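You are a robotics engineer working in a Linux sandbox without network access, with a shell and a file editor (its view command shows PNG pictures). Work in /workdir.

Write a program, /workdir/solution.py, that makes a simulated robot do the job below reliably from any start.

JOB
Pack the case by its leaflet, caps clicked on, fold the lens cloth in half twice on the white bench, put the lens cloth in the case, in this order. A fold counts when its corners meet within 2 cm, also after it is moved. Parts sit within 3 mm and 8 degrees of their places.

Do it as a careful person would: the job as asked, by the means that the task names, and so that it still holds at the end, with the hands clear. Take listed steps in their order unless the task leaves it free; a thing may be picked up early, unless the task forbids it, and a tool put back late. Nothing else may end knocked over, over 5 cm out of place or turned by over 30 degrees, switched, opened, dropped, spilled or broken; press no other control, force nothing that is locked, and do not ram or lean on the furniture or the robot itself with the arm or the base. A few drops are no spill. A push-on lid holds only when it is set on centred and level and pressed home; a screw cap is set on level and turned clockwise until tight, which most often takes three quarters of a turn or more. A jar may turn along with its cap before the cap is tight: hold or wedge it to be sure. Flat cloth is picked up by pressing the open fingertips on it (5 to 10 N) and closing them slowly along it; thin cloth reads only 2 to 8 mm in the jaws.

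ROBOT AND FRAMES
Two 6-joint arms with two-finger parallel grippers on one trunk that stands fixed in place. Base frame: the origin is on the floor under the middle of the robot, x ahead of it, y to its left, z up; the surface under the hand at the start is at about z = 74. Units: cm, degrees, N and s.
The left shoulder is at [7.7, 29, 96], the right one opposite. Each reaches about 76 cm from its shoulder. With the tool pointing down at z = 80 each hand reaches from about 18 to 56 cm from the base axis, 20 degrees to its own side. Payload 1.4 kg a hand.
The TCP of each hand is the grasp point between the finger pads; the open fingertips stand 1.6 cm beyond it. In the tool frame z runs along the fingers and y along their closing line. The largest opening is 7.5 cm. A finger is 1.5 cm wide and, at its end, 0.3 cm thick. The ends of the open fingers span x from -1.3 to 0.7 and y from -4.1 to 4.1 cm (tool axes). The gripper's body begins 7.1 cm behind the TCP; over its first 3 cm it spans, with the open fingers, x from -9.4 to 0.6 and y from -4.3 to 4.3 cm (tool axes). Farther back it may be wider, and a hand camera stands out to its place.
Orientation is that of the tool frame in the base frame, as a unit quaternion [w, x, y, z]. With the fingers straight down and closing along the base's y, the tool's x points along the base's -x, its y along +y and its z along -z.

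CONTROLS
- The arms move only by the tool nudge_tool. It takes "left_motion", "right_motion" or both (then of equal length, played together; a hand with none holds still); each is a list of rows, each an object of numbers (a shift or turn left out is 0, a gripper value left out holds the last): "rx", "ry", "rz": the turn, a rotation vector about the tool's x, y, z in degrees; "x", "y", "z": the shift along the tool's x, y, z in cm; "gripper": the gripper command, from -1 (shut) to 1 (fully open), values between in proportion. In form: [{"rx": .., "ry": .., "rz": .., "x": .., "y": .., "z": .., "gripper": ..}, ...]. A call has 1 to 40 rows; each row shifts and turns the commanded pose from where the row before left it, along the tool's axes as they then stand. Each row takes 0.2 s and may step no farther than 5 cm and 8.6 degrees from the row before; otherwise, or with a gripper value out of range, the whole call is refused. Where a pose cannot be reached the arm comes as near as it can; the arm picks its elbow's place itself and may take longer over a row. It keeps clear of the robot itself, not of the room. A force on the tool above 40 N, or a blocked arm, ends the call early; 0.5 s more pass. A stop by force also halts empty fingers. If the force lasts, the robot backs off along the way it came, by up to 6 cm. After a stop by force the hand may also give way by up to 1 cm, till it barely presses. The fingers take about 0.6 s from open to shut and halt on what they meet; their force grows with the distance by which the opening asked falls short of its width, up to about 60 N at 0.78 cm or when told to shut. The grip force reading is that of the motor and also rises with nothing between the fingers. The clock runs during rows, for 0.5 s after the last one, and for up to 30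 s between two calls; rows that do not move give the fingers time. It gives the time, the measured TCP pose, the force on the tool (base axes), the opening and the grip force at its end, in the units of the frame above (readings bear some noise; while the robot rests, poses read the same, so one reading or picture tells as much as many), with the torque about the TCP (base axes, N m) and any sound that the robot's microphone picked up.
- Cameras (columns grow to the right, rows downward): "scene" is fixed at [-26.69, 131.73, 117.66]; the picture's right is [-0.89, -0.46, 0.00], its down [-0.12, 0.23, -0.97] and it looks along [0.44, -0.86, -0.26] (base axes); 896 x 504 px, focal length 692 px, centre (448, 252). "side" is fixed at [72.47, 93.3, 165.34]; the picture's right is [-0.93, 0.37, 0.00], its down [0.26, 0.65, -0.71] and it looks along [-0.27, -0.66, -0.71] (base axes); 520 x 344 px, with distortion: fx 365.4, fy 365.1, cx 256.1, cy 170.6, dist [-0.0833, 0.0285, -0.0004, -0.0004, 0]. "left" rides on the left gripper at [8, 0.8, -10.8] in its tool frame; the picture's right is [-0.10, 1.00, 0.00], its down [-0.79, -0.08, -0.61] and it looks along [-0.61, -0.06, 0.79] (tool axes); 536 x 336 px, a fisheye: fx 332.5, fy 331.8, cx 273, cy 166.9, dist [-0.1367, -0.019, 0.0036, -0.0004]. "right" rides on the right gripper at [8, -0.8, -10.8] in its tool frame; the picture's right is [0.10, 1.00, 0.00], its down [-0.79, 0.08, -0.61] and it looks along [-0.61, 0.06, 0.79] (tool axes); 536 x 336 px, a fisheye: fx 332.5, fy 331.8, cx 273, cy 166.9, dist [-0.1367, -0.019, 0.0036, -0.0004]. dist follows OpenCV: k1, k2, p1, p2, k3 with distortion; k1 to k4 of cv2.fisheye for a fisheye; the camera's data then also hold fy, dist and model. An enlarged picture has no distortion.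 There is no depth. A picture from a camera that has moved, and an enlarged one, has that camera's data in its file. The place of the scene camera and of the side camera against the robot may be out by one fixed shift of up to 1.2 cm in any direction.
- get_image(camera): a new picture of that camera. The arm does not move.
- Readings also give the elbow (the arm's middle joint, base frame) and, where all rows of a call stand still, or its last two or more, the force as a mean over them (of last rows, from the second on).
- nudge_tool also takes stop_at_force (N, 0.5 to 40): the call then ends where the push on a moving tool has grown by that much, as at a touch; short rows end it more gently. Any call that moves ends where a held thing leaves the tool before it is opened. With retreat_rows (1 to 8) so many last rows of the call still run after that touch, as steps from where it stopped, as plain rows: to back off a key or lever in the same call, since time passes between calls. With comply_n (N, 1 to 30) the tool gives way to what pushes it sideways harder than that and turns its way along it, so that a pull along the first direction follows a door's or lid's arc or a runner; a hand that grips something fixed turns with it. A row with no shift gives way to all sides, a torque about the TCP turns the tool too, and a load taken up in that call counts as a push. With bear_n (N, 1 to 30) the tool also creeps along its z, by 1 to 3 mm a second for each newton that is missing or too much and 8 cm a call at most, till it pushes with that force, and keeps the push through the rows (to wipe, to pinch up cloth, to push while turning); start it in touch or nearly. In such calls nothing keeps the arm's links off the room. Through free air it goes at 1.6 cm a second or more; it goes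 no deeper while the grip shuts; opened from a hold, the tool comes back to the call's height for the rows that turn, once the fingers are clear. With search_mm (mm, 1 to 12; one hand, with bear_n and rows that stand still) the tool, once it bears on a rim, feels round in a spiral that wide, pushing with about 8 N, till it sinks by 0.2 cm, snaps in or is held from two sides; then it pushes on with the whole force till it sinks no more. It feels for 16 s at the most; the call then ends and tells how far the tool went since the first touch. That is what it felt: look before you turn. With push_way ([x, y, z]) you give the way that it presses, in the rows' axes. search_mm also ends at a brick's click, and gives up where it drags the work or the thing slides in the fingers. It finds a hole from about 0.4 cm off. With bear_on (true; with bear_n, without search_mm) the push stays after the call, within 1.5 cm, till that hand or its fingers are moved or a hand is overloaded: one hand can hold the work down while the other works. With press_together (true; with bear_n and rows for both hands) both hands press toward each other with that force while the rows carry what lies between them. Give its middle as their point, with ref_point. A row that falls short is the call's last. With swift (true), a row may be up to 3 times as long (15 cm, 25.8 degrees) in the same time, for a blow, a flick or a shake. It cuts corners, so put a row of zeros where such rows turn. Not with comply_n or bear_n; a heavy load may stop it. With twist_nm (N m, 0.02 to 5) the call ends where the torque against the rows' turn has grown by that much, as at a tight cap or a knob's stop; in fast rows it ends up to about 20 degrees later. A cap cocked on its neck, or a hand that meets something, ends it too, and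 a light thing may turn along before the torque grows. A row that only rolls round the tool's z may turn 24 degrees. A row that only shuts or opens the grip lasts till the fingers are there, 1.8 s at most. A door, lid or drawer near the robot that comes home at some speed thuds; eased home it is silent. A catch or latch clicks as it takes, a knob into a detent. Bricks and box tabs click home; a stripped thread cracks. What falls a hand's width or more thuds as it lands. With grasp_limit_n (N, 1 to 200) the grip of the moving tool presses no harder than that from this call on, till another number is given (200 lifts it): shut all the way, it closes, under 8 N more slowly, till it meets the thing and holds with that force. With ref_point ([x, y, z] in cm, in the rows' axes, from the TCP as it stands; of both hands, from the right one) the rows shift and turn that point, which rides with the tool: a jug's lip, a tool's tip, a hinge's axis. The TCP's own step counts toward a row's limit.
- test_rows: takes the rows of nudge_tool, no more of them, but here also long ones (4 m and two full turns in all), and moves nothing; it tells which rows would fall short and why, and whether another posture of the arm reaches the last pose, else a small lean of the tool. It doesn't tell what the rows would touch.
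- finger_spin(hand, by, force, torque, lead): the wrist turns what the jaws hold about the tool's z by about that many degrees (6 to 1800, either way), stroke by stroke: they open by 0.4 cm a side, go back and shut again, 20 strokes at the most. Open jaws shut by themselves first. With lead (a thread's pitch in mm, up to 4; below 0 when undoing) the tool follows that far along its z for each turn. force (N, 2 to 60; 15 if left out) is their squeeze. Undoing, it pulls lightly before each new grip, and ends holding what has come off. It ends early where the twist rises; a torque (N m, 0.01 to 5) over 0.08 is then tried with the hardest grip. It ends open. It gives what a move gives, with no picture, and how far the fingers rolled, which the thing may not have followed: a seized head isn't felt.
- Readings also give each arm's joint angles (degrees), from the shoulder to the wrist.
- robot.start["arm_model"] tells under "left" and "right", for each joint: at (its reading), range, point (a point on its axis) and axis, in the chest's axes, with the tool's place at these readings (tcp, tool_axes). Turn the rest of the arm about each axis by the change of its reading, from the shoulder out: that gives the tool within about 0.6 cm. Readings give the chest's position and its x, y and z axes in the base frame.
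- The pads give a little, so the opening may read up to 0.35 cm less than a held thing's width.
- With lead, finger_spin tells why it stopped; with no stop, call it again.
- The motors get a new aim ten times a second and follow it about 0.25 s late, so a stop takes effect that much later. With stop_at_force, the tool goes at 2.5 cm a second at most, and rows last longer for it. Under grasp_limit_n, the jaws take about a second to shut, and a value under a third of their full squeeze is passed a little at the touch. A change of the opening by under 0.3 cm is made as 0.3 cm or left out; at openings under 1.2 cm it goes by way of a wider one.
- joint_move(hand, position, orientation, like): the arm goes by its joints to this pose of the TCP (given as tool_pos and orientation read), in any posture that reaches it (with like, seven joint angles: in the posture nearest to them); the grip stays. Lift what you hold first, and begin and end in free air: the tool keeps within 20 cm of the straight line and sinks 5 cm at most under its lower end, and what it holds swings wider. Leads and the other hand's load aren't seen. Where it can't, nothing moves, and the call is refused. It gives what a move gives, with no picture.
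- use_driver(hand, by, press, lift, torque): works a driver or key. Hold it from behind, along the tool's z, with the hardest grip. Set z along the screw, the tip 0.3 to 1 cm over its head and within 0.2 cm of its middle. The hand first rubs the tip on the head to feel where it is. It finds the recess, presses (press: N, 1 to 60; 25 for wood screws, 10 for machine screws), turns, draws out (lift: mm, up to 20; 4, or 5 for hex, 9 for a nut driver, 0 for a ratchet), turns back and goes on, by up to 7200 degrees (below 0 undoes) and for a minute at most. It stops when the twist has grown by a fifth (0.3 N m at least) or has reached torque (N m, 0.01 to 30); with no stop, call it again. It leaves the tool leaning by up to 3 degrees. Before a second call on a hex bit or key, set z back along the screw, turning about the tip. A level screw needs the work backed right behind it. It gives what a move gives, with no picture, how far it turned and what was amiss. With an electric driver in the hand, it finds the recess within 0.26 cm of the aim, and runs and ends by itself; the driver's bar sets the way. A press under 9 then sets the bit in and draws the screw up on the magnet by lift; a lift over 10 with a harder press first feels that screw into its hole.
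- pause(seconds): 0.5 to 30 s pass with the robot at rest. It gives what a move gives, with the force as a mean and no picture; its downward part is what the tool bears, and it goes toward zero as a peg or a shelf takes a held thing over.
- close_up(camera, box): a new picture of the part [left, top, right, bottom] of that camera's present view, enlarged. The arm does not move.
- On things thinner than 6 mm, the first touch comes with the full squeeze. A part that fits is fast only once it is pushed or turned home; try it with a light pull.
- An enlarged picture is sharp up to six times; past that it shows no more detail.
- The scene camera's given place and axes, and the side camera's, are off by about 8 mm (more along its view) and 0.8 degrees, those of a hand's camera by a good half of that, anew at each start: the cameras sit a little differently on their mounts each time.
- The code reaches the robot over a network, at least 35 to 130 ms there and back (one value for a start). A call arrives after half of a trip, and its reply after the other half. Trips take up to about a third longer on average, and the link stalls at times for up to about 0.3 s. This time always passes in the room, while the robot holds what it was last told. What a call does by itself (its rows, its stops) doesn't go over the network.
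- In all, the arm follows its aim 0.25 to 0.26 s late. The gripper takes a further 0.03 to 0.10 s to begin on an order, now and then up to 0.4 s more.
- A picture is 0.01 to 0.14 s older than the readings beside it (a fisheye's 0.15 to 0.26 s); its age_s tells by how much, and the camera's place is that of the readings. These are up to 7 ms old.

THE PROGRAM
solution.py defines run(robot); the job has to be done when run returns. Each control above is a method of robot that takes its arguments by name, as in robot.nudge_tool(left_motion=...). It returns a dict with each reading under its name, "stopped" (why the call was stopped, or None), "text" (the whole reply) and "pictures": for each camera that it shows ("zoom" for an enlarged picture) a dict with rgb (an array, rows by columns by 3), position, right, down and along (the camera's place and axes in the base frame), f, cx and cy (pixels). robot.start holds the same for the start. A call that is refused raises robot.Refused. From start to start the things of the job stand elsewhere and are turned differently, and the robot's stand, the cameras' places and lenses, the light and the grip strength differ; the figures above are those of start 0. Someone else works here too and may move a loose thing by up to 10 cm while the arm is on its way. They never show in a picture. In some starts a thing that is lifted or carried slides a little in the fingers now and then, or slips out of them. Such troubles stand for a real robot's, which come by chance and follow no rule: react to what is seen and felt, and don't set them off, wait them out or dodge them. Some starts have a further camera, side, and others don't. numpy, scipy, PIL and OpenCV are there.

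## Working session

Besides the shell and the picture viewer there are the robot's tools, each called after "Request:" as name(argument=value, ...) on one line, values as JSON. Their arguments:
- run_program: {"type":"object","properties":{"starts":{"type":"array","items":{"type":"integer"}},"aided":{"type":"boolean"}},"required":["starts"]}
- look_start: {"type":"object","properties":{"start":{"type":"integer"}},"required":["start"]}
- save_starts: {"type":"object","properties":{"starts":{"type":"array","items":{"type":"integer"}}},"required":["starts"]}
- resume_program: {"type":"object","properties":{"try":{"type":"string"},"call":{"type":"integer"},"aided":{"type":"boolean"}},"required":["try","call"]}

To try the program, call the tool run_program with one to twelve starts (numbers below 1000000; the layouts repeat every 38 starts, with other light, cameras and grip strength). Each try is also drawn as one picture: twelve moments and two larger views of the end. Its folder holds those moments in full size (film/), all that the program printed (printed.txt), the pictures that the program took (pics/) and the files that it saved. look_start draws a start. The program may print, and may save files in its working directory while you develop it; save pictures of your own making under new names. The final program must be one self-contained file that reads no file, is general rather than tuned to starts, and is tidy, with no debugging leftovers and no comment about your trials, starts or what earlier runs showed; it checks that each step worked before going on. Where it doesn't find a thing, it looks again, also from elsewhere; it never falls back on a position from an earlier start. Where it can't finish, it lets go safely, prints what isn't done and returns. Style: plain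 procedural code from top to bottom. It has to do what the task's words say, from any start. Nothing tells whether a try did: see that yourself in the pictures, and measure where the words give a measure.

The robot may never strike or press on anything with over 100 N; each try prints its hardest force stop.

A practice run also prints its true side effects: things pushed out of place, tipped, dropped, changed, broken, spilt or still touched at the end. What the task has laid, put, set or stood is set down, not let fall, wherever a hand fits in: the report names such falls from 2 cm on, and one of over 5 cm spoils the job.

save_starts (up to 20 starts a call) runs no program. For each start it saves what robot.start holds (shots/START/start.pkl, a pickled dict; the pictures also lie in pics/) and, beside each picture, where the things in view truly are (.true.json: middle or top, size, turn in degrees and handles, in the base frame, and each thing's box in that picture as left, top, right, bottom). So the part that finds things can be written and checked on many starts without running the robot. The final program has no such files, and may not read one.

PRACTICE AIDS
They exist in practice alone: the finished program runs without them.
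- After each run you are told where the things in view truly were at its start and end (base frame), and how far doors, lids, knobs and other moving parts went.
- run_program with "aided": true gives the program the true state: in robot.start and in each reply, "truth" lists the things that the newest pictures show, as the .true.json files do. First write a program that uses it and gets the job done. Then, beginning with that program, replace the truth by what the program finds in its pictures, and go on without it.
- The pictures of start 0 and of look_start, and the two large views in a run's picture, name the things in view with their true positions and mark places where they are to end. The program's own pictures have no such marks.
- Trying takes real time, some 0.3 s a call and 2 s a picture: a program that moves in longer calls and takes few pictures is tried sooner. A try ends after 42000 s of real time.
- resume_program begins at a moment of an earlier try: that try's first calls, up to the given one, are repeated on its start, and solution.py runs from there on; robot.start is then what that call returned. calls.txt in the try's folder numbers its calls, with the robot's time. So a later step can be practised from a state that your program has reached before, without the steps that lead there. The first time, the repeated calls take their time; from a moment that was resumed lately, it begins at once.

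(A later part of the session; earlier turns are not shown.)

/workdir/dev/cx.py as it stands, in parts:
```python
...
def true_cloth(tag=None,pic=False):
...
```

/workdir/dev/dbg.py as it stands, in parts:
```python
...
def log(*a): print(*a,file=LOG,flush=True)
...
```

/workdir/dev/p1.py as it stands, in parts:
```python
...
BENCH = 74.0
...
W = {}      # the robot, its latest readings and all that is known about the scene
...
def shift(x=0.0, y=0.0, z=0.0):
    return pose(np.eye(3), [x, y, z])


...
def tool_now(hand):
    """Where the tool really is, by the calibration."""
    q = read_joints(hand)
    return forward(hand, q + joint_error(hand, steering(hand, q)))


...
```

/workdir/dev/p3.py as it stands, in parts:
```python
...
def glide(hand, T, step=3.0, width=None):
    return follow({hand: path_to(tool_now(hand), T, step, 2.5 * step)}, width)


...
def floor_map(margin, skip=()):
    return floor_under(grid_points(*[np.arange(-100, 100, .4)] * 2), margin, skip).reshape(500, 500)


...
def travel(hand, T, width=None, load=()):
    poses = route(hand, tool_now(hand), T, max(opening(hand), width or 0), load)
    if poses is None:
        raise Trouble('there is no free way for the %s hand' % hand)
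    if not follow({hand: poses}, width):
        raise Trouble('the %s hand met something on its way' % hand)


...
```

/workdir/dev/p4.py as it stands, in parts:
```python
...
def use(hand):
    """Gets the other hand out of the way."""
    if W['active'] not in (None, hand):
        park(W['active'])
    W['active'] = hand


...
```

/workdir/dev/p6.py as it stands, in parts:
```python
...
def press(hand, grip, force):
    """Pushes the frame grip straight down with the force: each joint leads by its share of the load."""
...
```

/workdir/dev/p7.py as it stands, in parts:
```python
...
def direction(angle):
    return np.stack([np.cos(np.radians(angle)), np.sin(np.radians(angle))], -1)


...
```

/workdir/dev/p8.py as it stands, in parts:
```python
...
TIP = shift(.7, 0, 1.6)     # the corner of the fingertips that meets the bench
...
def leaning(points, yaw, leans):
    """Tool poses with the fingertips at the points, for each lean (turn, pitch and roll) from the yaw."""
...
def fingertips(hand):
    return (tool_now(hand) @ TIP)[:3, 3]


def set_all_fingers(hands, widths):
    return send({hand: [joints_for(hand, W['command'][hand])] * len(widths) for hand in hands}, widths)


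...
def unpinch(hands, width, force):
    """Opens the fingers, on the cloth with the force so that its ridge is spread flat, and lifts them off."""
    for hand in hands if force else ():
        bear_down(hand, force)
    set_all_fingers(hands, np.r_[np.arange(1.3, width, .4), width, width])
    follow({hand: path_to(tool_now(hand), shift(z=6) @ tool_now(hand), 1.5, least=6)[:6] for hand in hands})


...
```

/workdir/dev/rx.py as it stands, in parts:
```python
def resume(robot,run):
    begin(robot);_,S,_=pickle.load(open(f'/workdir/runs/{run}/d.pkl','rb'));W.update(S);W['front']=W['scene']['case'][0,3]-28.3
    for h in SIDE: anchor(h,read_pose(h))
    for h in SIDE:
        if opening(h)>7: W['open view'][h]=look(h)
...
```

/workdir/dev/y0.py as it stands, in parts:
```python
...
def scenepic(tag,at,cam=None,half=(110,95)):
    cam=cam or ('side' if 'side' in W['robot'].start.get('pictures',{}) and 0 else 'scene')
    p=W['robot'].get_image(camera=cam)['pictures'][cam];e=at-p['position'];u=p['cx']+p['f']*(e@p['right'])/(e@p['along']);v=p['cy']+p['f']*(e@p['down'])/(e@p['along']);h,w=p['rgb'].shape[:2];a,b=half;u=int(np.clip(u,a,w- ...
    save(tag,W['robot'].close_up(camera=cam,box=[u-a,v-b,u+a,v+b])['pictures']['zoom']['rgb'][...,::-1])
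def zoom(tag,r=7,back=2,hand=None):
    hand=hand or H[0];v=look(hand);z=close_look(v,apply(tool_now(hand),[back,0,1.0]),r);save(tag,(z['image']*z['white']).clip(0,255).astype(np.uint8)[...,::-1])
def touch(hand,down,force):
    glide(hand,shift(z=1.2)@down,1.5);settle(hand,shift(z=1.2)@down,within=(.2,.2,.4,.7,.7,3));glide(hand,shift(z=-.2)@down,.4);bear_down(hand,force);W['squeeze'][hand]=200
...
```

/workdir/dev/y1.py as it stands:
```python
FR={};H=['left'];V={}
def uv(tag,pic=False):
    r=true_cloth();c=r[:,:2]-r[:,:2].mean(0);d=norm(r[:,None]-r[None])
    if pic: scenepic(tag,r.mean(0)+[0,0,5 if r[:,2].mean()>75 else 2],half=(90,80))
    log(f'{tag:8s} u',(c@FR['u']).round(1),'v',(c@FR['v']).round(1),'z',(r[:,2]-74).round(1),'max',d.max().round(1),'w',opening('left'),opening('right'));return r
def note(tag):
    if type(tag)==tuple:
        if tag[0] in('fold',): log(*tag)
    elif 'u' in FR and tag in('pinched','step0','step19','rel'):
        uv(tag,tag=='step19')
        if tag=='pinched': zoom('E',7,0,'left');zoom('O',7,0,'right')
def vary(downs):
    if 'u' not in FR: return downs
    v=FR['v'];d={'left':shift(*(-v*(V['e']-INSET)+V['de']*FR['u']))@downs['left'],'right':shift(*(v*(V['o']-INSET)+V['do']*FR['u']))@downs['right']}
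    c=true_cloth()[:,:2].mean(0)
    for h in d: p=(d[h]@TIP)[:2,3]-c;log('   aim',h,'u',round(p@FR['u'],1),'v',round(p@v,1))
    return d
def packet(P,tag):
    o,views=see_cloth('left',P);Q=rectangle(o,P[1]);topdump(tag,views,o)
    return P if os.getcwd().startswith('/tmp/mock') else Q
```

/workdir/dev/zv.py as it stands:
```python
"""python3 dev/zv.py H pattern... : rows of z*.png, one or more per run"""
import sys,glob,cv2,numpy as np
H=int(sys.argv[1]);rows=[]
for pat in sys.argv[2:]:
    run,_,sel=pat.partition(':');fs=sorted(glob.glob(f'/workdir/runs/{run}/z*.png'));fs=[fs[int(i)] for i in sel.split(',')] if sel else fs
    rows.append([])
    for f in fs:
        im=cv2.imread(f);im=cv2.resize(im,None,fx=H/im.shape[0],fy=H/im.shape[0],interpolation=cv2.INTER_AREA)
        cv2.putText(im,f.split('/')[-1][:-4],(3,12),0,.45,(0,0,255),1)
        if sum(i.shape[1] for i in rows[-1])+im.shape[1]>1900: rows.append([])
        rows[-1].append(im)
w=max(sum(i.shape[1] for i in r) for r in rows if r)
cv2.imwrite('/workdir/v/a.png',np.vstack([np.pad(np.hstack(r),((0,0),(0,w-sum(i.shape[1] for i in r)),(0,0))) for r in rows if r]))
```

```bash
cd /workdir/dev; cat p2.py p4.py
```

```text
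# ---------------------------------------------------------------- pictures

def make_view(hand, picture, white=None):
    """A hand camera's picture in bench-white units, with its optics and the arm's state."""
    rgb = picture['rgb'].astype(np.float32)
    if white is None:
        top = rgb.max(2)
        pale = (rgb.min(2) > .6 * top) & (top > 40)
        white = np.median(rgb[pale & (top >= np.percentile(top[pale], 60))], 0) if pale.any() else np.full(3, 160.)
    axes = Rotation.from_matrix(np.array([picture['right'], picture['down'], picture['along']]).T).as_matrix()
    view = {'hand': hand, 'image': rgb / np.float32(white), 'white': white, 'q': read_joints(hand),
            'steer': steering(hand, read_joints(hand)), 'opening': opening(hand),
            'given': inv(read_pose(hand)) @ pose(axes, picture['position']),
            'f': np.array([picture['f'], picture.get('fy', picture['f'])]),
            'centre': np.array([picture['cx'], picture['cy']]),
            'dist': picture['dist'] if picture.get('model') == 'fisheye' else None}
    place_view(view)
    return view


def place_view(view):
    """Sets the view's tool and camera pose by the present calibration."""
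    view['tool'] = forward(view['hand'], view['q'] + joint_error(view['hand'], view['steer']))
    view['camera'] = view['tool'] @ W['mount'][view['hand']] @ view['given']


def lens(view, angle):
    if view['dist'] is None:
        return np.tan(np.minimum(angle, 1.45))
    k, t = view['dist'], np.minimum(angle, 1.2)
    t2 = t * t
    return t * (1 + t2 * (k[0] + t2 * (k[1] + t2 * (k[2] + t2 * k[3]))))


def project(view, points):
    v = apply(inv(view['camera']), points)
    r = np.hypot(v[..., 0], v[..., 1]) + 1e-9
    return view['centre'] + view['f'] * v[..., :2] * (lens(view, np.arctan2(r, v[..., 2])) / r)[..., None]


def rays(view, pixels):
    n = (pixels - view['centre']) / view['f']
    table = np.linspace(0, 1.2, 600)
    angle = np.interp(norm(n), lens(view, table), table)[..., None]
    return np.concatenate([unit(n) * np.sin(angle), np.cos(angle)], -1) @ view['camera'][:3, :3].T


def in_picture(view, pixels):
    h, w = view['image'].shape[:2]
    ok = (pixels[..., 0] > 3) & (pixels[..., 0] < w - 4) & (pixels[..., 1] > 3) & (pixels[..., 1] < h - 4)
    return ok if view['dist'] is None else ok & (norm((pixels - view['centre']) / view['f']) < .83)


def sample(image, pixels):
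    """The image's values at an array of pixels of any shape."""
    flat = pixels.reshape(-1, 2).astype(np.float32)
    grid = np.pad(flat, ((0, 1024 - len(flat) % 1024), (0, 0))).reshape(-1, 1024, 2)
    values = cv2.remap(image, grid[..., 0], grid[..., 1], cv2.INTER_LINEAR, borderMode=cv2.BORDER_REPLICATE)
    return values.reshape((-1,) + image.shape[2:])[:len(flat)].reshape(pixels.shape[:-1] + image.shape[2:])


def likeness(seen, colour, spread=.09):
    """How well seen colours match a colour, from 0 to 1, allowing for shade."""
    colour = np.asarray(colour, np.float32)
    shade = np.clip((seen * colour).sum(-1) / (colour * colour).sum(-1), .5, 1.25)[..., None]
    return np.exp(-.5 * ((seen / shade - colour) ** 2).sum(-1) / spread ** 2 / 2)


# ---------------------------------------------------------------- what the cameras should see

def hit_convex(origin, directions, planes):
    """Distance along each ray to a convex body given by its planes (normal, offset)."""
    slope = directions @ planes[:, :3].T
    t = -(planes[:, :3] @ origin + planes[:, 3]) / np.where(abs(slope) < 1e-9, 1e-9, slope)
    enter, leave = np.where(slope < 0, t, 0).max(-1), np.where(slope >= 0, t, np.inf).min(-1)
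    return np.where(enter < leave, enter, np.inf)


def box_planes(low, high):
    return np.c_[np.vstack([np.eye(3), -np.eye(3)]), np.r_[-np.array(high), low]]


def hit_case(origin, directions):
    """Distance to the case and the colour there, for rays in the case's frame."""
    t = hit_convex(origin, directions, box_planes([*-CASE_HALF, 0], [*CASE_HALF, CASE_RIM]))
    rim, divider, top, floor = (origin[:2] + directions[:, :2] * (z - origin[2]) / (directions[:, 2:] - 1e-9)
                                for z in (CASE_RIM, DIVIDER, FOAM_TOP, CASE_FLOOR))
    foam = ((abs(rim) < FOAM_MIDDLE + FOAM_HALF).all(1) & (divider[:, 1] > FOAM_MIDDLE[1] - FOAM_HALF[1])
            & (abs(top - FOAM_MIDDLE) < FOAM_HALF).all(1))
    colour = np.where(foam[:, None], COLOUR['foam'], COLOUR['blue'])
    level = np.where(foam, FOAM_TOP, np.nan)
    for x, y, r in POCKET.values():
        inside = foam & (norm(top - [x, y]) < r)
        colour[inside & (norm(floor - [x, y]) < r)] = COLOUR['blue']
        level[inside] = CASE_FLOOR
    return np.where(np.isnan(level), t, (level - origin[2]) / (directions[:, 2] - 1e-9)), colour


def bands(name):
    """Each band of a round part as the line a * radius + b * height = c, with (a, b) pointing out."""
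    step = unit(np.diff(SHAPE[name], axis=0))
    a, b = step[:, 0], -step[:, 1]
    return a, b, a * SHAPE[name][:-1, 1] + b * SHAPE[name][:-1, 0]


def band_colours(name):
    return np.array([COLOUR[p[2]] for p in PROFILE[name][1:]]) * (.6 + .4 * np.maximum(bands(name)[1], 0))[:, None]


def hit_part(name, origin, directions):
    """Distance to a round part and the colour there, for rays in the part's frame."""
    (a, b, c), shape = bands(name), SHAPE[name]
    A, B, C = (directions[:, :2] ** 2).sum(1)[:, None], directions[:, :2] @ origin[:2, None], origin[:2] @ origin[:2]
    u, v = c - b * origin[2], -b * directions[:, 2:]
    square = a * a * (B * B - A * C) - 2 * B * u * v + A * u * u + C * v * v
    t = (u * v - a * a * B - a * np.sqrt(abs(square))) / (a * a * A - v * v + 1e-15)
    at = np.stack([origin[2] + t * directions[:, 2:], np.sqrt(abs(A * t * t + 2 * B * t + C))], -1) - shape[:-1]
    step = np.diff(shape, axis=0)
    along = (at * step).sum(-1) / (step * step).sum(-1)
    on = (square >= 0) & (t > 0) & (along >= 0) & (along <= 1) & (abs(at[..., 1] * a + at[..., 0] * b) < 1e-3)
    t = np.where(on, t, np.inf)
    return t.min(1), band_colours(name)[t.argmin(1)]


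def hidden_by_hand(view, directions, distance=np.inf):
    """Which rays meet the fingers or the palm, taken a little larger than they are, before the distance."""
    if 'hulls' not in view:
        view['hulls'] = [box_planes([-9.5, -7, -12], [1, 7, -6])]
        for s in (1, -1):
            corners = [[x, s * (view['opening'] / 2 + y), z] for z, xs, ys in
                       ((1.8, (.9, -1), (-.1, .5)), (-7.3, (1, -9.6), (-.1, 2.9))) for x in xs for y in ys]
            view['hulls'].append(ConvexHull(corners).equations)
    origin, local = apply(inv(view['tool']), view['camera'][:3, 3]), directions @ view['tool'][:3, :3]
    return np.min([hit_convex(origin, local, planes) for planes in view['hulls']], 0) < distance


def expect(view, pixels, scene):
    """For each pixel the index of the thing seen (-1 bench, -2 unknown) and its colour."""
    directions, origin = rays(view, pixels), view['camera'][:3, 3]
    nearest, index, colour = np.full(len(pixels), np.inf), np.full(len(pixels), -1), np.ones((len(pixels), 3))
    for i, (name, T) in enumerate(scene.items()):
        o, d = apply(inv(T), origin), directions @ T[:3, :3]
        near = np.flatnonzero(norm(np.cross(d, o - [0, 0, 3])) < (20 if name == 'case' else 6.5))
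        if len(near):
            t, c = hit_case(o, d[near]) if name == 'case' else hit_part(name, o, d[near])
            closer = t < nearest[near]
            nearest[near[closer]], index[near[closer]], colour[near[closer]] = t[closer], i, c[closer]
    index[hidden_by_hand(view, directions, nearest) | ~in_picture(view, pixels)] = -2
    return index, colour


def line_points(a, b, spacing):
    """Points along a line, each with its direction."""
    a, b = np.array(a, float), np.array(b, float)
    n = max(1, round(norm(b - a) / spacing))
    return np.c_[a + np.outer((np.arange(n) + .5) / n, b - a), np.tile(unit(b - a), (n, 1))]


def ring_points(x, y, z, r, spacing):
    t = np.linspace(0, 2 * np.pi, max(8, round(2 * np.pi * r / spacing)), endpoint=False)
    return np.c_[x + r * np.cos(t), y + r * np.sin(t), z + 0 * t, -np.sin(t), np.cos(t), 0 * t]


def model_edges(name, eye):
    """Points and directions of all edges that a thing may show to an eye, in the thing's frame."""
    edges = []
    if name == 'case':
        square = np.array([[1, -1], [1, 1], [-1, 1], [-1, -1]])
        outer, inner = CASE_HALF * square, FOAM_MIDDLE + FOAM_HALF * square
        for corners, heights in ((outer, [CASE_RIM] * 4), (outer, [0] * 4), (inner, [FOAM_TOP] * 4),
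                                 (inner, [DIVIDER] + [CASE_RIM] * 3)):
            edges += [line_points([*corners[i - 1], z], [*corners[i], z], .5) for i, z in enumerate(heights)]
        edges += [ring_points(x, y, z, r, .3) for x, y, r in POCKET.values() for z in (FOAM_TOP, CASE_FLOOR)]
        return np.vstack(edges)
    shape = SHAPE[name]
    edges += [ring_points(0, 0, z, r, .15) for z, r in shape if r > 0]
    for low, high, a, b, c in zip(shape[:-1], shape[1:], *bands(name)):
        if a * norm(eye[:2]) > abs(c - b * eye[2]):
            for s in (1, -1):
                t = np.arctan2(eye[1], eye[0]) + s * np.arccos((c - b * eye[2]) / (a * norm(eye[:2])))
                edges.append(line_points(*([r * np.cos(t), r * np.sin(t), z] for z, r in (low, high)), .15))
    return np.vstack(edges)


# ---------------------------------------------------------------- fitting things to pictures

def measure_edges(view, name, scene, reach):
    """Seeks the thing's visible edges within reach (cm) of where they should be.

    Gives each edge point's miss (cm), how that changes with the thing's pose, and whether an edge was seen.
    """
    T, eye = scene[name], view['camera'][:3, 3]
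    edges = model_edges(name, apply(inv(T), eye))
    pixels = project(view, apply(T, edges[:, :3]))
    across = unit(project(view, apply(T, edges[:, :3] + .01 * edges[:, 3:])) - pixels)[:, ::-1] * [1, -1]
    scale = view['f'][0] / norm(apply(T, edges[:, :3]) - eye)
    probes = pixels + np.array([-2.5, -.15, .15, 2.5])[:, None, None] * across
    index, colour = expect(view, probes.reshape(-1, 2), scene)
    index, colour = index.reshape(4, -1), colour.reshape(4, -1, 3)
    keep = ((index > -2).all(0) & (index[1:3] == list(scene).index(name)).any(0) & (norm(colour[1] - colour[2]) > .1)
            & (norm(colour[0] - colour[1]) < .15) & (norm(colour[2] - colour[3]) < .15))
    if not keep.any():
        return np.zeros(0), np.zeros((0, 6)), np.zeros(0, bool)
    points, pixels, across, scale = edges[keep, :3], pixels[keep], across[keep], scale[keep]
    before, after = colour[1, keep, None], colour[2, keep, None]
    span = np.clip(reach * np.median(scale), 2.5, 60)
    s = np.arange(-span - 2.5, span + 2.6, .5)
    line, along = pixels[:, None] + s[:, None] * across[:, None], across[:, None, ::-1] * [1, -1]
    strip = cv2.GaussianBlur(sum(sample(view['image'], line + k * along) for k in (-1.2, 0, 1.2)) / 3, (5, 1), 1)
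    contrast, slope = after - before, strip[:, 7:-3] - strip[:, 3:-7]
    # Where the two sides differ only by shade or gloss, either may be the brighter one.
    sure = (norm(unit(after) - unit(before)) > .1) | (abs(np.log(norm(after) / norm(before))) > 1)
    rise = np.where(sure, (slope * unit(contrast - .75 * contrast.mean(-1, keepdims=True))).sum(-1), norm(slope))
    merit, s = rise, s[5:-5]
    if span > 5:
        wrong = ((strip[:, :-10] - before) ** 2).sum(-1) + ((strip[:, 10:] - after) ** 2).sum(-1)
        cap = np.where(sure, .4 * norm(contrast), .1)
        merit = (np.minimum(rise, cap) + .05 * rise) * np.exp(-wrong * sure / .4 - .5 * (s / span) ** 2)
    rows, best = np.arange(len(points)), np.clip(merit.argmax(1), 1, len(s) - 2)
    left, peak, right = rise[rows, best - 1], rise[rows, best], rise[rows, best + 1]
    miss = s[best] + .5 * np.clip(.5 * (left - right) / np.minimum(left - 2 * peak + right, -1e-6), -1, 1)
    change = np.stack([((project(view, apply(T @ twist(d), points)) - pixels) * across).sum(1) / .01
                       for d in .01 * np.eye(6)], 1)
    return miss / scale, change / scale[:, None], peak > .025 + .05 * (norm(contrast) * sure)[:, 0]


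def fit(views, name, guess, spread, reaches):
    """Moves a thing from the guess, within the spread of its six coordinates, till its edges match the views.

    Gives the pose, the share and the number of edge points that match, and the weight matrix of the pose.
    """
    scene, prior = {**W['scene'], name: guess}, np.diag(np.array(spread, float) ** -2)
    for reach in reaches:
        miss, change, seen = (np.concatenate(m) for m in zip(*(measure_edges(v, name, scene, reach) for v in views)))
        noise, drift, step = .02 + .12 * reach, between(guess, scene[name]), np.zeros(6)
        for power in (1, 1, 1, 2, 2, 2):
            weight = seen / (1 + ((miss - change @ step) / (2 * noise)) ** 2) ** power / noise ** 2 / 8
            information = change.T @ (change * weight[:, None])
            step = np.linalg.solve(information + prior, change.T @ (weight * miss) - prior @ drift)
        scene[name] = scene[name] @ twist(step)
    matched = (seen & (abs(miss - change @ step) < .1)).sum()
    return scene[name], matched / max(len(miss), 1), matched, information


# ---------------------------------------------------------------- finding things

FINGERTIPS = np.array([[.6, 3.98, 1.5], [.6, -3.98, 1.5]])
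ON_BENCH = np.array([1.5, 1.5, .001, .001, .001, .001])     # how far the six coordinates of a standing part may be off
ANY_CASE = np.array([5, 5, 2, 5, 5, 8])
SAME_CASE = np.array([.2, .2, .15, .35, .35, .35])


def look(hand):
    view = make_view(hand, W['robot'].get_image(camera=hand)['pictures'][hand])
    W['last view'][hand] = view
    return view


def close_look(view, middle, radius):
    """An enlarged picture of a ball around the middle, taken from where the view was taken."""
    h, w = view['image'].shape[:2]
    half = min(view['f'][0] * radius / norm(middle - view['camera'][:3, 3]), h / 2 - 1)
    u, v = np.clip(project(view, middle), half, [w - half, h - half])
    box = [int(u - half), int(v - half), int(u + half), int(v + half)]
    return make_view(view['hand'], W['robot'].close_up(camera=view['hand'], box=box)['pictures']['zoom'], view['white'])


def usable(view, pixels):
    """Which pixels show the room rather than the hand."""
    if 'free' not in view:
        h, w = view['image'].shape[:2]
        grid = np.mgrid[1:h + 2:3, 1:w + 2:3][::-1].transpose(1, 2, 0).astype(float)
        view['free'] = ~hidden_by_hand(view, rays(view, grid))
    cell = np.clip(pixels // 3, 0, np.array(view['free'].shape[::-1]) - 1).astype(int)
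    return in_picture(view, pixels) & view['free'][cell[..., 1], cell[..., 0]]


def grid_points(xs, ys, z=BENCH):
    x, y = np.meshgrid(xs, ys, indexing='ij')
    return np.stack([x.ravel(), y.ravel(), np.full(x.size, z)], 1)


def search_case(view):
    """The place and turn at which the bay, the foam and the bench around them match best."""
    bay = grid_points(np.linspace(-8, 8, 4), np.linspace(-14, 1, 4), CASE_FLOOR)
    foam = grid_points([-8.7, -3.1, 3.1, 8.5], [4.3, 9.6, 15], FOAM_TOP)
    around = np.array([[x, y, 0] for x in (-12, 0, 12) for y in (-19, -7, 7, 19) if x or abs(y) > 9])
    colours = np.array([COLOUR['blue']] * len(bay) + [COLOUR['foam']] * len(foam) + [(1, 1, 1)] * len(around))
    places, best = grid_points(np.arange(32, 82, 1.2), np.arange(-55, 35, 1.2)), []
    for yaw in range(-30, 31, 10):
        pixels = project(view, places[:, None] + np.vstack([bay, foam, around]) @ rot([0, 0, yaw]).T)
        score = ((likeness(sample(view['image'], pixels), colours) - .4) * usable(view, pixels)).sum(1)
        best.append((score.max() - abs(yaw) / 20, pose(rot([0, 0, yaw]), places[score.argmax()])))
    return max(best, key=lambda entry: entry[0])[1]


def see_case(view):
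    """The case as this view shows it, with the weight matrix of that pose; None if it is not seen well."""
    for attempt in range(2):
        if attempt or 'case' in W['scene']:
            guess = search_case(view) if attempt else W['scene']['case']
            T, share, count, information = fit([view], 'case', guess, ANY_CASE, (3, 3, 2, 1, .5, .3, .15, .15))
            if share > .55 and count > 90:
                return T, information
    return None


def align(view):
    """Takes out what is left of the arm's error in this view, by the case's edges."""
    T, share, count, _ = fit([view], 'case', W['scene']['case'], SAME_CASE, (.8, .4, .2, .15))
    if share > .5 and count > 40:
        correction = W['scene']['case'] @ inv(T)
        view['tool'], view['camera'] = correction @ view['tool'], correction @ view['camera']


def see_fingertips(views):
    """Pixels of the two open fingertips: the ends of what stays dark in all of a hand's views."""
    bright = cv2.GaussianBlur(np.max([np.minimum(v['image'].max(2), .8) for v in views], 0), (0, 0), .6)
    dark = cv2.resize(bright, None, fx=4, fy=4, interpolation=cv2.INTER_CUBIC) < .55
    labels = cv2.connectedComponents(dark.astype(np.uint8))[1]
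    tips = []
    for tip in FINGERTIPS:
        u, v = (4 * project(views[0], apply(views[0]['tool'], tip + [0, tip[1] / 5, -3.5]))).astype(int)
        left = max(u - 200, 0)
        near = labels[v - 40:v + 40, left:u + 200]
        rows, columns = np.nonzero(labels[:, left:u + 200] == np.bincount(near[near > 0], minlength=1).argmax())
        tips.append([(left + columns[rows < rows.min() + 6].mean() + .5) / 4 - .5, rows.min() / 4 - .5])
    return np.array(tips)


def calibrate(sightings, tips):
    """Finds the joints' errors, the cameras' mounts and the case's place that best explain the sightings."""
    prior = np.r_[np.tile([.5, .8, 1, 4, 2.5, 2.5, 2, 1.2, .8, .6, .4, .6, .4, .4, .4], 2), 50, 50, 30]
    roots = [np.linalg.cholesky(np.linalg.inv(np.linalg.inv(information + 1e-6 * np.eye(6))
                                              + np.diag([.08] * 3 + [.2] * 3) ** 2)).T for _, _, information in sightings]
    first, home = W['scene']['case'], joints_for('left', tool([32, 13, 96]))

    def misfits(x):
        groups = []
        for hand, part in zip(SIDE, x[:30].reshape(2, 15)):
            W['offset'][hand], W['drift'][hand], W['mount'][hand] = part[:6], part[6:9], twist(part[9:])
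            near_home = forward(hand, home + part[:6])[:3, 3] + part[6:9] - forward(hand, home)[:3, 3]
            groups.append(np.r_[near_home / .6, 0, 0, 0])
        W['scene']['case'] = first @ twist(np.r_[x[30:32], 0, 0, 0, x[32]])
        for (view, seen, _), root in zip(sightings, roots):
            place_view(view)
            groups.append(root @ between(seen, inv(view['camera']) @ W['scene']['case']))
        for view, pixels in tips:
            place_view(view)
            groups.append(np.r_[(project(view, apply(view['tool'], FINGERTIPS)) - pixels).ravel() / 1.5, 0, 0])
        return np.array(groups)

    x = np.zeros(33)
    for turn in range(7 if tips else 3):
        r = misfits(x)
        J = np.stack([(misfits(x + d) - r) / .01 for d in .01 * np.eye(33)], -1).reshape(-1, 33)
        weight = np.repeat(1 / (1 + (turn > 1) * (r * r).sum(1) / 25), 6)
        x = x - np.linalg.solve(J.T @ (J * weight[:, None]) + np.diag(prior ** -2), J.T @ (weight * r.ravel()) + x / prior ** 2)
    return norm(misfits(x))


def part_score(view, name, places):
    """How much the view looks like the part standing at each place, and how much of it is in sight there."""
    shape, (a, b, _), colours = SHAPE[name], bands(name), band_colours(name)
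    eye = view['camera'][:3, 3] - places - [0, 0, shape[:, 0].max() / 2]
    toward, (up, out) = unit(eye * [1, 1, 0]), (unit(eye)[:, 2:], norm(unit(eye)[:, :2])[:, None])
    aside = toward[:, [1, 0, 2]] * [-1, 1, 1]

    def spots(z, r, angle):
        return (places[:, None] + (r * np.cos(angle))[..., None] * toward[:, None]
                + (r * np.sin(angle))[..., None] * aside[:, None] + z[..., None] * [0, 0, 1])

    z, r = (shape[1:] + shape[:-1]).T / 2
    area = norm(np.diff(shape, axis=0)) * r
    band = np.repeat(np.flatnonzero((area > .06 * area.sum()) & (a > -.5)), 3)
    angle = np.resize([-1, 0, 1], len(band)) * np.where(a[band] > .5, .8, 2.1)
    pixels = project(view, spots(z[band], r[band], angle))
    weight = area[band] * np.maximum(a[band] * np.cos(angle) * out + b[band] * up, 0) * np.where(a[band] > .5, 1, 1.8)
    free = weight * usable(view, pixels)
    inside = (likeness(sample(view['image'], pixels), colours[band]) * free).sum(1) / (free.sum(1) + 1e-6)

    angle = np.arange(12) * np.pi / 6 + np.pi / 12
    rise, wide = -np.cos(angle) * out, np.hypot(np.cos(angle) * up, np.sin(angle))
    outer = (rise[..., None] * shape[:, 0] + wide[..., None] * shape[:, 1]).argmax(-1)
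    rim = spots(shape[outer, 0], shape[outer, 1], np.arctan2(np.sin(angle), np.cos(angle) * up))
    normal = spots(rise, wide, np.arctan2(np.sin(angle), np.cos(angle) * up)) - places[:, None]
    pixels = project(view, rim + np.array([-.3, .3])[:, None, None, None] * normal)
    step = np.minimum(norm(np.diff(sample(view['image'], pixels), axis=0)[0]) / .25, 1)
    seen = usable(view, pixels).all(0)
    outline = (step * seen).sum(1) / (seen.sum(1) + 1e-6)
    return inside * outline, free.sum(1) / weight.sum(1) * seen.mean(1) * np.minimum(1, 35 / norm(eye)) ** 2


def combined_score(views, name, places):
    total, sight = np.zeros(len(places)), np.zeros(len(places))
    for view in views:
        near = usable(view, project(view, places + [0, 0, 1.5])) & (norm(places - view['camera'][:3, 3]) < 55)
        if near.any():
            score, share = part_score(view, name, places[near])
            total[near] += score * share
            sight[near] += share
    return total / (sight + .1)


def bench_places(middle=None, radius=None):
    """Places where a loose part could stand: around the case, or within a radius of a point."""
    case = W['scene']['case']
    places = apply(case, grid_points(np.arange(-32, 13, .4), np.arange(-40, 45, .4), 0))
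    free = (abs(apply(inv(case), places)[:, :2]) > CASE_HALF + 1).any(1) & (places[:, 0] > 14)
    return places[free if middle is None else free & (norm(places[:, :2] - middle[:2]) < radius)]


def find_parts(views, names, places):
    """Puts those of the parts into the scene that the views show standing at one of the places."""
    for name in names:
        W['scene'].pop(name, None)
    scores = {name: combined_score(views, name, places) for name in names}
    while scores and len(places):
        for other, T in W['scene'].items():
            for name in scores if other in SHAPE else ():
                scores[name][norm(places[:, :2] - T[:2, 3]) < SHAPE[other][0, 1] + SHAPE[name][0, 1] - .3] = 0
        name = max(scores, key=lambda n: scores[n].max())
        score = scores.pop(name)
        if score.max() > .3:
            W['scene'][name] = fit(views, name, shift(*places[score.argmax()]), ON_BENCH, (.5, .3, .15))[0]


def best_view(hands, targets, need):
    """The hand and pose that show most of what is still needed at the target points, and what they show of each."""
    best, middle = (0, None, None, None), np.average(targets, axis=0, weights=need + 1e-6)
    spots = [np.r_[middle[:2] + (x, y), z] for x in (-20, -10, 0, 10) for y in range(-30, 31, 10) for z in (92, 100)]
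    poses = np.array([tool(p, yaw, pitch) for p in spots for yaw in range(-90, 91, 30) for pitch in (-35, -20, -5, 10)])
    for hand in hands:
        view = W['open view'][hand]
        fine = poses[(joint_room(hand, poses) > 4) & (poses[:, 1, 3] * SIDE[hand] > -22)]
        cloud = placed_points(fine, hand_points(FULL_OPEN)[::3])
        fine = fine[(cloud[..., 2] > floor_under(cloud, 3) + 3).all(1)]
        if len(fine):
            local = np.einsum('nji,nkj->nki', fine[:, :3, :3], targets - fine[:, None, :3, 3])
            sight = (fine @ inv(view['tool']) @ view['camera'])[:, None, :3, 3] - targets
            worth = (usable(view, project(view, apply(view['tool'], local))) * np.minimum(1, 33 / norm(sight)) ** 2
                     * np.minimum(1, unit(sight)[..., 2] / .75) ** 2)
            i = (worth @ need).argmax()
            best = max(best, (worth[i] @ need, hand, fine[i], worth[i]), key=lambda entry: entry[0])
    if best[1] is None:
        raise Trouble('no hand can look at the place')
    return best[1:]


def use(hand):
    """Gets the other hand out of the way."""
    if W['active'] not in (None, hand):
        park(W['active'])
    W['active'] = hand


def survey():
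    """Looks over the bench, calibrates both arms on the case and finds the parts."""
    sightings, views = [], []

    def sight(hand, T):
        travel(hand, T, FULL_OPEN)
        view = W['open view'][hand] = look(hand)
        views.append(view)
        seen = see_case(view)
        if seen:
            W['scene'].setdefault('case', pose(rot([0, 0, np.degrees(seen[0][1, 0])]), [*seen[0][:2, 3], BENCH]))
            sightings.append((view, inv(view['camera']) @ seen[0], seen[1]))
            calibrate(sightings, [])
        return seen

    for hand in SIDE:
        anchor(hand, tool([28, 20 * SIDE[hand], 101]))
    park('left')
    for hand in ('right', 'left'):
        use(hand)
        s = SIDE[hand]
        for y, yaw in ((-22, 0), (-5, 30), (-38, -10)):
            if 'case' not in W['scene']:
                sight(hand, tool([31, y, 97], yaw, 3))
        if 'case' not in W['scene']:
            raise Trouble('the case is not in sight')
        case = W['scene']['case']
        for x, y, yaw, pitch in (((-18, -8, 15, 12), (-11, 9, 45, 20), (-10, 9, -20, 20), (-15, 6, 20, 33)) if s < 0 else
                                 ((-20, 22, -30, 12), (-12, 15, -70, 20), (-12, 15, -5, 20), (-15, 15, -30, 33))):
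            for T in (case @ tool([x - back, y, 14.5], yaw, pitch) for back in (0, 4, 8)):
                if joint_room(hand, T) > 3 and route(hand, tool_now(hand), T, FULL_OPEN):
                    sight(hand, T)
                    break
        targets = apply(case, grid_points(np.arange(-31, 9, 3), np.arange(-40, 41, 4), 2))
        targets = targets[(abs(apply(inv(case), targets)[:, :2]) > CASE_HALF).any(1)]
        need = np.where(s * (targets[:, 1] - case[1, 3]) > -10, 1.0, .2)
        for _ in range(3):
            _, T, worth = best_view([hand], targets, need)
            sight(hand, T)
            need = need * (1 - .8 * worth)
    calibrate(sightings, [(W['open view'][h], see_fingertips([v for v in views if v['hand'] == h])) for h in SIDE])
    for view in views:
        place_view(view)
        align(view)
    find_parts(views, list(SHAPE), bench_places())
    return views
```

View /workdir/start0/pics/000_side.png

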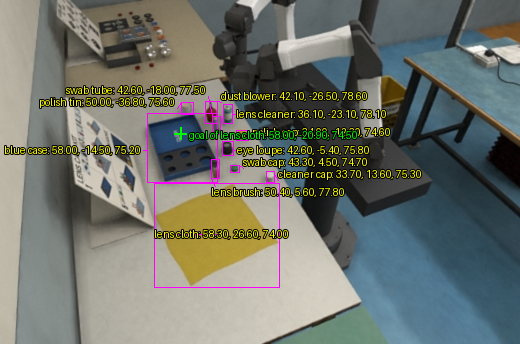

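```bash
cd /workdir; ls runs; cat runs/038_start23/log.txt; cat runs/040_start23/log.txt; python3 dev/zv.py 260 038_start23
```

```text
003_start4
004_start4
005_start12
006_start4
007_start4
008_start2
008_start21
008_start3
008_start4
009_start35
009_start4
010_start3
010_start4
011_start1
011_start18
011_start28
011_start30
011_start31
011_start6
012_start28
013_start6
014_start1
014_start18
014_start30
014_start31
014_start53
014_start6
014_start66
014_start70
015_start1
015_start18
015_start70
016_start18
017_start12
017_start4
018_start12
018_start9
019_start3
019_start4
020_start10
020_start21
020_start3
020_start6
021_start21
022_start118
022_start4
022_start42
022_start80
023_start118
023_start4
023_start42
023_start80
024_start102
024_start140
024_start26
024_start64
025_start26
025_start45
025_start64
025_start7
026_start11
026_start14
026_start23
026_start8
027_start23
028_start23
029_start23
030_start23
031_start23
032_start11
032_start14
032_start23
032_start4
032_start5
032_start8
033_start11
033_start14
033_start23
033_start4
033_start43
033_start46
033_start49
033_start5
033_start52
033_start8
034_start4
035_start4
036_start4
037_start11
037_start14
037_start23
037_start4
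037_start5
037_start8
038_start23
039_start23
040_start23
strip    u [-14.4  13.8  14.4 -13.8] v [ 0.1  0.3  0.  -0.4] z [0.2 0.1 0.1 0.1] max 28.7 w 7.48 3.57
   aim left u 0.6 v -0.3
   aim right u 0.4 v -12.2
fold [51.02 18.52] 87.8 1 [ 0. 35.  0.] [ 0. 35.  0.]
   settle True 0 [ 0.09 -0.04  0.13 -0.11 -0.61  0.17]
   settle True 1 [ 0.07 -0.06 -0.05  0.09  0.12  0.14]
touch    u [-14.4  13.7  14.3 -13.7] v [ 0.1  0.1 -0.  -0.2] z [0.2 0.1 0.1 0.1] max 28.7 w 4.18 4.18
pinched  u [-12.4  11.8  12.  -11.3] v [ 0.1 -0.4 -0.   0.4] z [0.2 0.2 0.1 0.1] max 24.4 w 0.25 0.17
step0    u [-2.5  1.   1.3  0.2] v [ 0.5 -0.3 -0.3  0. ] z [4.2 4.3 3.  4.7] max 4.0 w 0.23 0.17
step19   u [-2.7  1.2  1.6 -0.1] v [ 0.7 -0.4 -0.4  0.2] z [3.6 3.6 2.4 4. ] max 4.6 w 0.23 0.17
step0    u [-0.7  0.5  1.1 -1. ] v [ 0.1  0.1  0.2 -0.3] z [0.1 0.3 0.1 0.1] max 2.2 w 0.23 0.17
rel      u [-0.6  0.6  1.2 -1.1] v [ 0.   0.1  0.2 -0.3] z [0.1 0.3 0.1 0.1] max 2.3 w 3.34 3.57
packet rect [45.13 18.24] [88.7  13.32 14.66] 4
end [[41.0, 25.8, 74.1], [39.8, 25.9, 74.3], [39.2, 26.0, 74.1], [41.4, 25.4, 74.1]] open 0.28 top 76.5 gaps [0.6 1.2 0.6 2.3]
packet   u [-0.6  0.6  1.2 -1.1] v [ 0.   0.1  0.2 -0.4] z [0.1 0.3 0.1 0.1] max 2.3 w 7.5 3.57
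roll 2.7755575615628914e-17
   settle True 0 [ 0.12 -0.03 -0.22  0.14 -0.34 -0.  ]
   moved 0.98 of 2.2 z -0.41
regrasp  u [-0.4 -0.1  1.4 -0.8] v [ 0.1 -0.1  0.2 -0.2] z [0.1 0.3 0.1 0.1] max 2.2 w 0.21 3.57
up       u [-1.8  0.6  2.1 -0.9] v [ 0.6 -0.1 -0.6  0.1] z [1.6 1.9 0.1 1.9] max 4.4 w 0.21 3.57
laid     u [-0.9 -0.4  2.  -0.7] v [ 1.1 -0.1 -1.   0.1] z [0.1 0.3 0.1 0.1] max 3.6 w 0.21 3.57
rel      u [-1.  -0.2  2.1 -0.8] v [ 1.  -0.1 -1.   0. ] z [0.1 0.2 0.1 0.1] max 3.7 w 4.01 3.57
rel [[36.9, 26.6, 74.1], [36.1, 25.5, 74.2], [33.8, 24.6, 74.1], [36.7, 25.6, 74.1]] open 0.28 top 77.0 gaps [1.  1.4 2.5 3.1]
roll 0.06975647374412527
   settle True 0 [ 0.03  0.06 -0.14 -0.3  -0.24  0.02]
   moved 1.53 of 2.7 z -0.36
regrasp  u [-1.  -0.3  2.1 -0.8] v [ 1.5 -1.8 -0.4  0.6] z [0.1 0.3 0.1 0.1] max 3.6 w 0.27 3.57
up       u [-2.9  2.   2.  -1.1] v [ 1.5 -1.8 -1.1  1.5] z [2.6 3.8 1.1 3.5] max 6.0 w 0.27 3.57
laid     u [-1.4  0.1  2.4 -1.1] v [ 2.4 -2.3 -1.4  1.3] z [0.1 0.3 0.1 0.1] max 5.4 w 0.27 3.57
rel      u [-1.5  0.2  2.3 -1.1] v [ 2.3 -2.  -1.4  1.2] z [0.1 0.2 0.1 0.1] max 5.3 w 3.97 3.57
rel [[38.6, 26.6, 74.1], [36.8, 22.4, 74.2], [34.7, 23.0, 74.1], [38.2, 25.5, 74.1]] open 0.27 top 77.6 gaps [1.2 4.6 2.2 4.3]
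roll 0.06975647374412527
   settle True 0 [ 0.05  0.05 -0.04 -0.18 -0.36  0.03]
   moved 0.91 of 1.7 z -0.42
regrasp  u [-1.2 -0.1  2.3 -1. ] v [ 2.4 -2.3 -1.3  1.2] z [0.1 0.3 0.1 0.1] max 5.1 w 0.29 3.57
up       u [-3.4  1.2  1.4  0.7] v [ 1.5 -2.  -1.4  1.9] z [2.2 3.5 0.9 3.9] max 5.9 w 0.29 3.57
laid     u [-1.  -0.   2.2 -1.1] v [ 2.  -2.1 -1.5  1.6] z [0.1 0.3 0.1 0.2] max 4.7 w 0.29 3.57
rel      u [-1.   0.   2.1 -1.1] v [ 1.9 -2.  -1.4  1.5] z [0.1 0.2 0.1 0.2] max 4.6 w 3.99 3.57
rel [[37.6, 26.1, 74.1], [36.5, 22.2, 74.2], [34.4, 22.8, 74.1], [37.7, 25.7, 74.2]] open 0.27 top 77.6 gaps [0.4 4.1 2.2 4.4]
```

View /workdir/v/a.png

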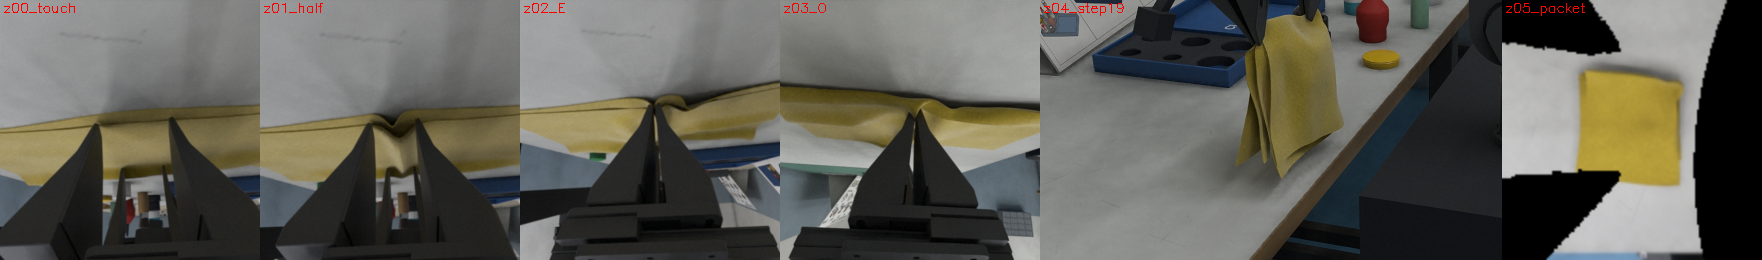

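```bash
cd /workdir/dev; cat last.sh mk.sh; cat > x19.py <<'EOF'
def run(robot):
    resume(robot,'037_start23');h='left';H[0]=h;W['floor']=floor_map(1.5);W['active']='left';use(h)
    try:
        yaw=-48;u=direction(yaw);FR.update(u=u,v=direction(yaw+90));r=uv('packet')
        for k,(inset,width,force,pitch) in enumerate(((2.3,6,5,15),(2.3,6,5,15))):
            c=true_cloth()[:,:2].mean(0);place=c+inset*u
            down=leaning(np.r_[place,BENCH],yaw,(0,pitch,0))[0]
            travel(h,shift(z=7)@down,width)
            touch(h,down,force);zoom('touch',6,0,h)
            set_all_fingers([h],np.arange(width,2.5,-.35));zoom('half',6,0,h)
            set_all_fingers([h],np.r_[np.arange(2.3,1.2,-.35),0,0]);press(h,TIP,0);uv('shut');zoom('shut',6,0,h)
            glide(h,shift(*(8*u),20)@tool_now(h),1.5);uv('up');scenepic('up',fingertips(h)-[0,0,9],half=(90,80))
            end=np.array([39.,25.])
            for d,z in ((18,19),(16,16),(11,11),(5,5),(0,1)): glide(h,leaning(np.r_[end+d*u,BENCH+z],yaw,(0,pitch+(15 if d>8 else 0),0))[0],1.2)
            uv('laid');unpinch([h],4,0);uv('rel');true_cloth('rel');scenepic('rel',np.array([45,19,75.]),half=(60,40));packet((np.array([45,19.]),90,14,14),'top')
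    except Exception: log(traceback.format_exc());print('FAILED',traceback.format_exc()[-100:])
EOF
./mk.sh p1.py p2.py p3.py p4.py p5.py p6.py p7.py p8.py dbg.py cx.py rx.py y0.py y1.py x19.py
```

```text
#!/bin/bash
cd /workdir; r=$(ls runs | tail -1); grep -v -e '   fit' -e settle runs/$r/log.txt | cut -c1-200; python3 dev/zv.py ${1:-220} $r
#!/bin/bash
cd /workdir/dev; cat "$@" > /workdir/solution.py; python3 -m py_compile /workdir/solution.py
```

Request:
resume_program(try="038_start23", call=123, aided=true)

```text
start 23: the program ran to its end; ended at 348 s after 87 calls; force stops 0; side effects: none; picture: runs/041_start23/film.png
truly, at the start (base frame, cm): polish tin middle [35.1, -39.2, 75.6], turned 99.0 degrees; eye loupe middle [44.4, -17.0, 75.8], turned 0.0 degrees; lens brush middle [43.0, -9.6, 77.8], turned -24.0 degrees; dust blower middle [37.4, -20.7, 78.6], turned -95.0 degrees; swab tube middle [32.8, -27.6, 77.5], turned -59.0 degrees; lens cleaner middle [43.8, -31.3, 78.1], turned 73.0 degrees; cleaner cap middle [41.1, 3.3, 75.3], turned -56.0 degrees; swab cap middle [33.9, 7.1, 74.7], turned -25.0 degrees; polish cap middle [33.4, -12.1, 74.6], turned 20.0 degrees; lens cloth middle [51.1, 27.5, 74.0], its own corners [[40.8, 45.5, 74.1], [33.4, 18.4, 74.1], [60.6, 10.4, 74.1], [68.1, 37.5, 74.1]], 100% lying open; white bench top [64.0, 3.5, 74.0], turned -90.0 degrees; case top [58.0, -20.9, 74.5], turned -90.0 degrees; blue case middle [58.0, -14.5, 75.2], turned -90.0 degrees
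truly, at the end (base frame, cm): polish tin middle [35.1, -39.2, 75.6], turned 99.0 degrees; eye loupe middle [44.4, -17.0, 75.8], turned 0.0 degrees; lens brush middle [43.0, -9.6, 77.8], turned -24.0 degrees; dust blower middle [37.4, -20.7, 78.6], turned -95.0 degrees; swab tube middle [32.8, -27.6, 77.5], turned -59.0 degrees; lens cleaner middle [43.8, -31.3, 78.1], turned 73.0 degrees; cleaner cap middle [41.1, 3.3, 75.3], turned -56.0 degrees; swab cap middle [33.9, 7.1, 74.7], turned -25.0 degrees; polish cap middle [33.4, -12.1, 74.6], turned 20.0 degrees; lens cloth middle [44.9, 19.5, 75.2], its own corners [[46.9, 14.9, 75.3], [41.1, 25.3, 74.5], [52.5, 29.1, 74.2], [52.5, 18.3, 74.2]], 40% lying open; white bench top [64.0, 3.5, 74.0], turned -90.0 degrees; case top [58.0, -20.9, 74.5], turned -90.0 degrees; blue case middle [58.0, -14.5, 75.2], turned -90.0 degrees
```

```bash
cd /workdir; dev/last.sh 260
```

```text
packet   u [ 0.4 -0.5 -0.9  1. ] v [ 0.5 -0.3 -0.7  0.5] z [0.1 0.3 0.1 0.1] max 2.3 w 7.5 3.57
shut     u [ 0.2 -0.1 -0.6  0.5] v [ 0.3 -0.7  0.9 -0.4] z [0.1 2.3 0.5 0.2] max 2.5 w 0.29 3.57
up       u [-1.7  1.7  1.5 -1.5] v [ 1.6 -1.9 -0.   0.4] z [ 0.1 22.1 20.   0.6] max 22.5 w 0.29 3.57
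laid     u [ 7.3 -7.3 -7.7  7.6] v [ 2.9 -3.6 -1.7  2.4] z [0.1 3.3 1.5 0.2] max 16.4 w 0.29 3.57
rel      u [ 7.6 -7.6 -8.   7.9] v [ 2.9 -3.  -2.3  2.4] z [0.1 2.4 0.9 0.2] max 16.6 w 3.99 3.57
rel [[53.1, 20.0, 74.1], [38.5, 27.3, 76.4], [38.8, 28.1, 74.9], [52.9, 19.4, 74.2]] open 0.3 top 77.1 gaps [ 0.6 16.5  1.7 16.6]
top rect [43.94 16.26] [61.82 13.52 21.24] 4
shut     u [ 7.5 -6.8 -8.5  7.8] v [ 1.5 -0.6 -1.9  1. ] z [0.1 0.1 0.4 0.2] max 16.6 w 0.19 3.57
up       u [ 1.8  6.3 -9.   0.9] v [ 0.5 -2.1  3.4 -1.8] z [ 6.5 16.3  0.1  0. ] max 23.0 w 0.19 3.57
laid     u [ 4.5 -8.  -2.3  5.7] v [-5.6 -2.2  7.5  0.3] z [2.  0.9 0.1 0.1] max 15.0 w 0.19 3.57
rel      u [ 4.3 -7.3 -2.5  5.5] v [-5.7 -3.   8.   0.7] z [1.3 0.5 0.2 0.2] max 15.3 w 3.97 3.57
rel [[46.9, 14.9, 75.3], [41.1, 25.3, 74.5], [52.5, 29.1, 74.2], [52.5, 18.3, 74.2]] open 0.4 top 78.0 gaps [ 6.6 11.9 12.  10.8]
top rect [42.95 18.58] [84.56 20.81 18.63] 4
```

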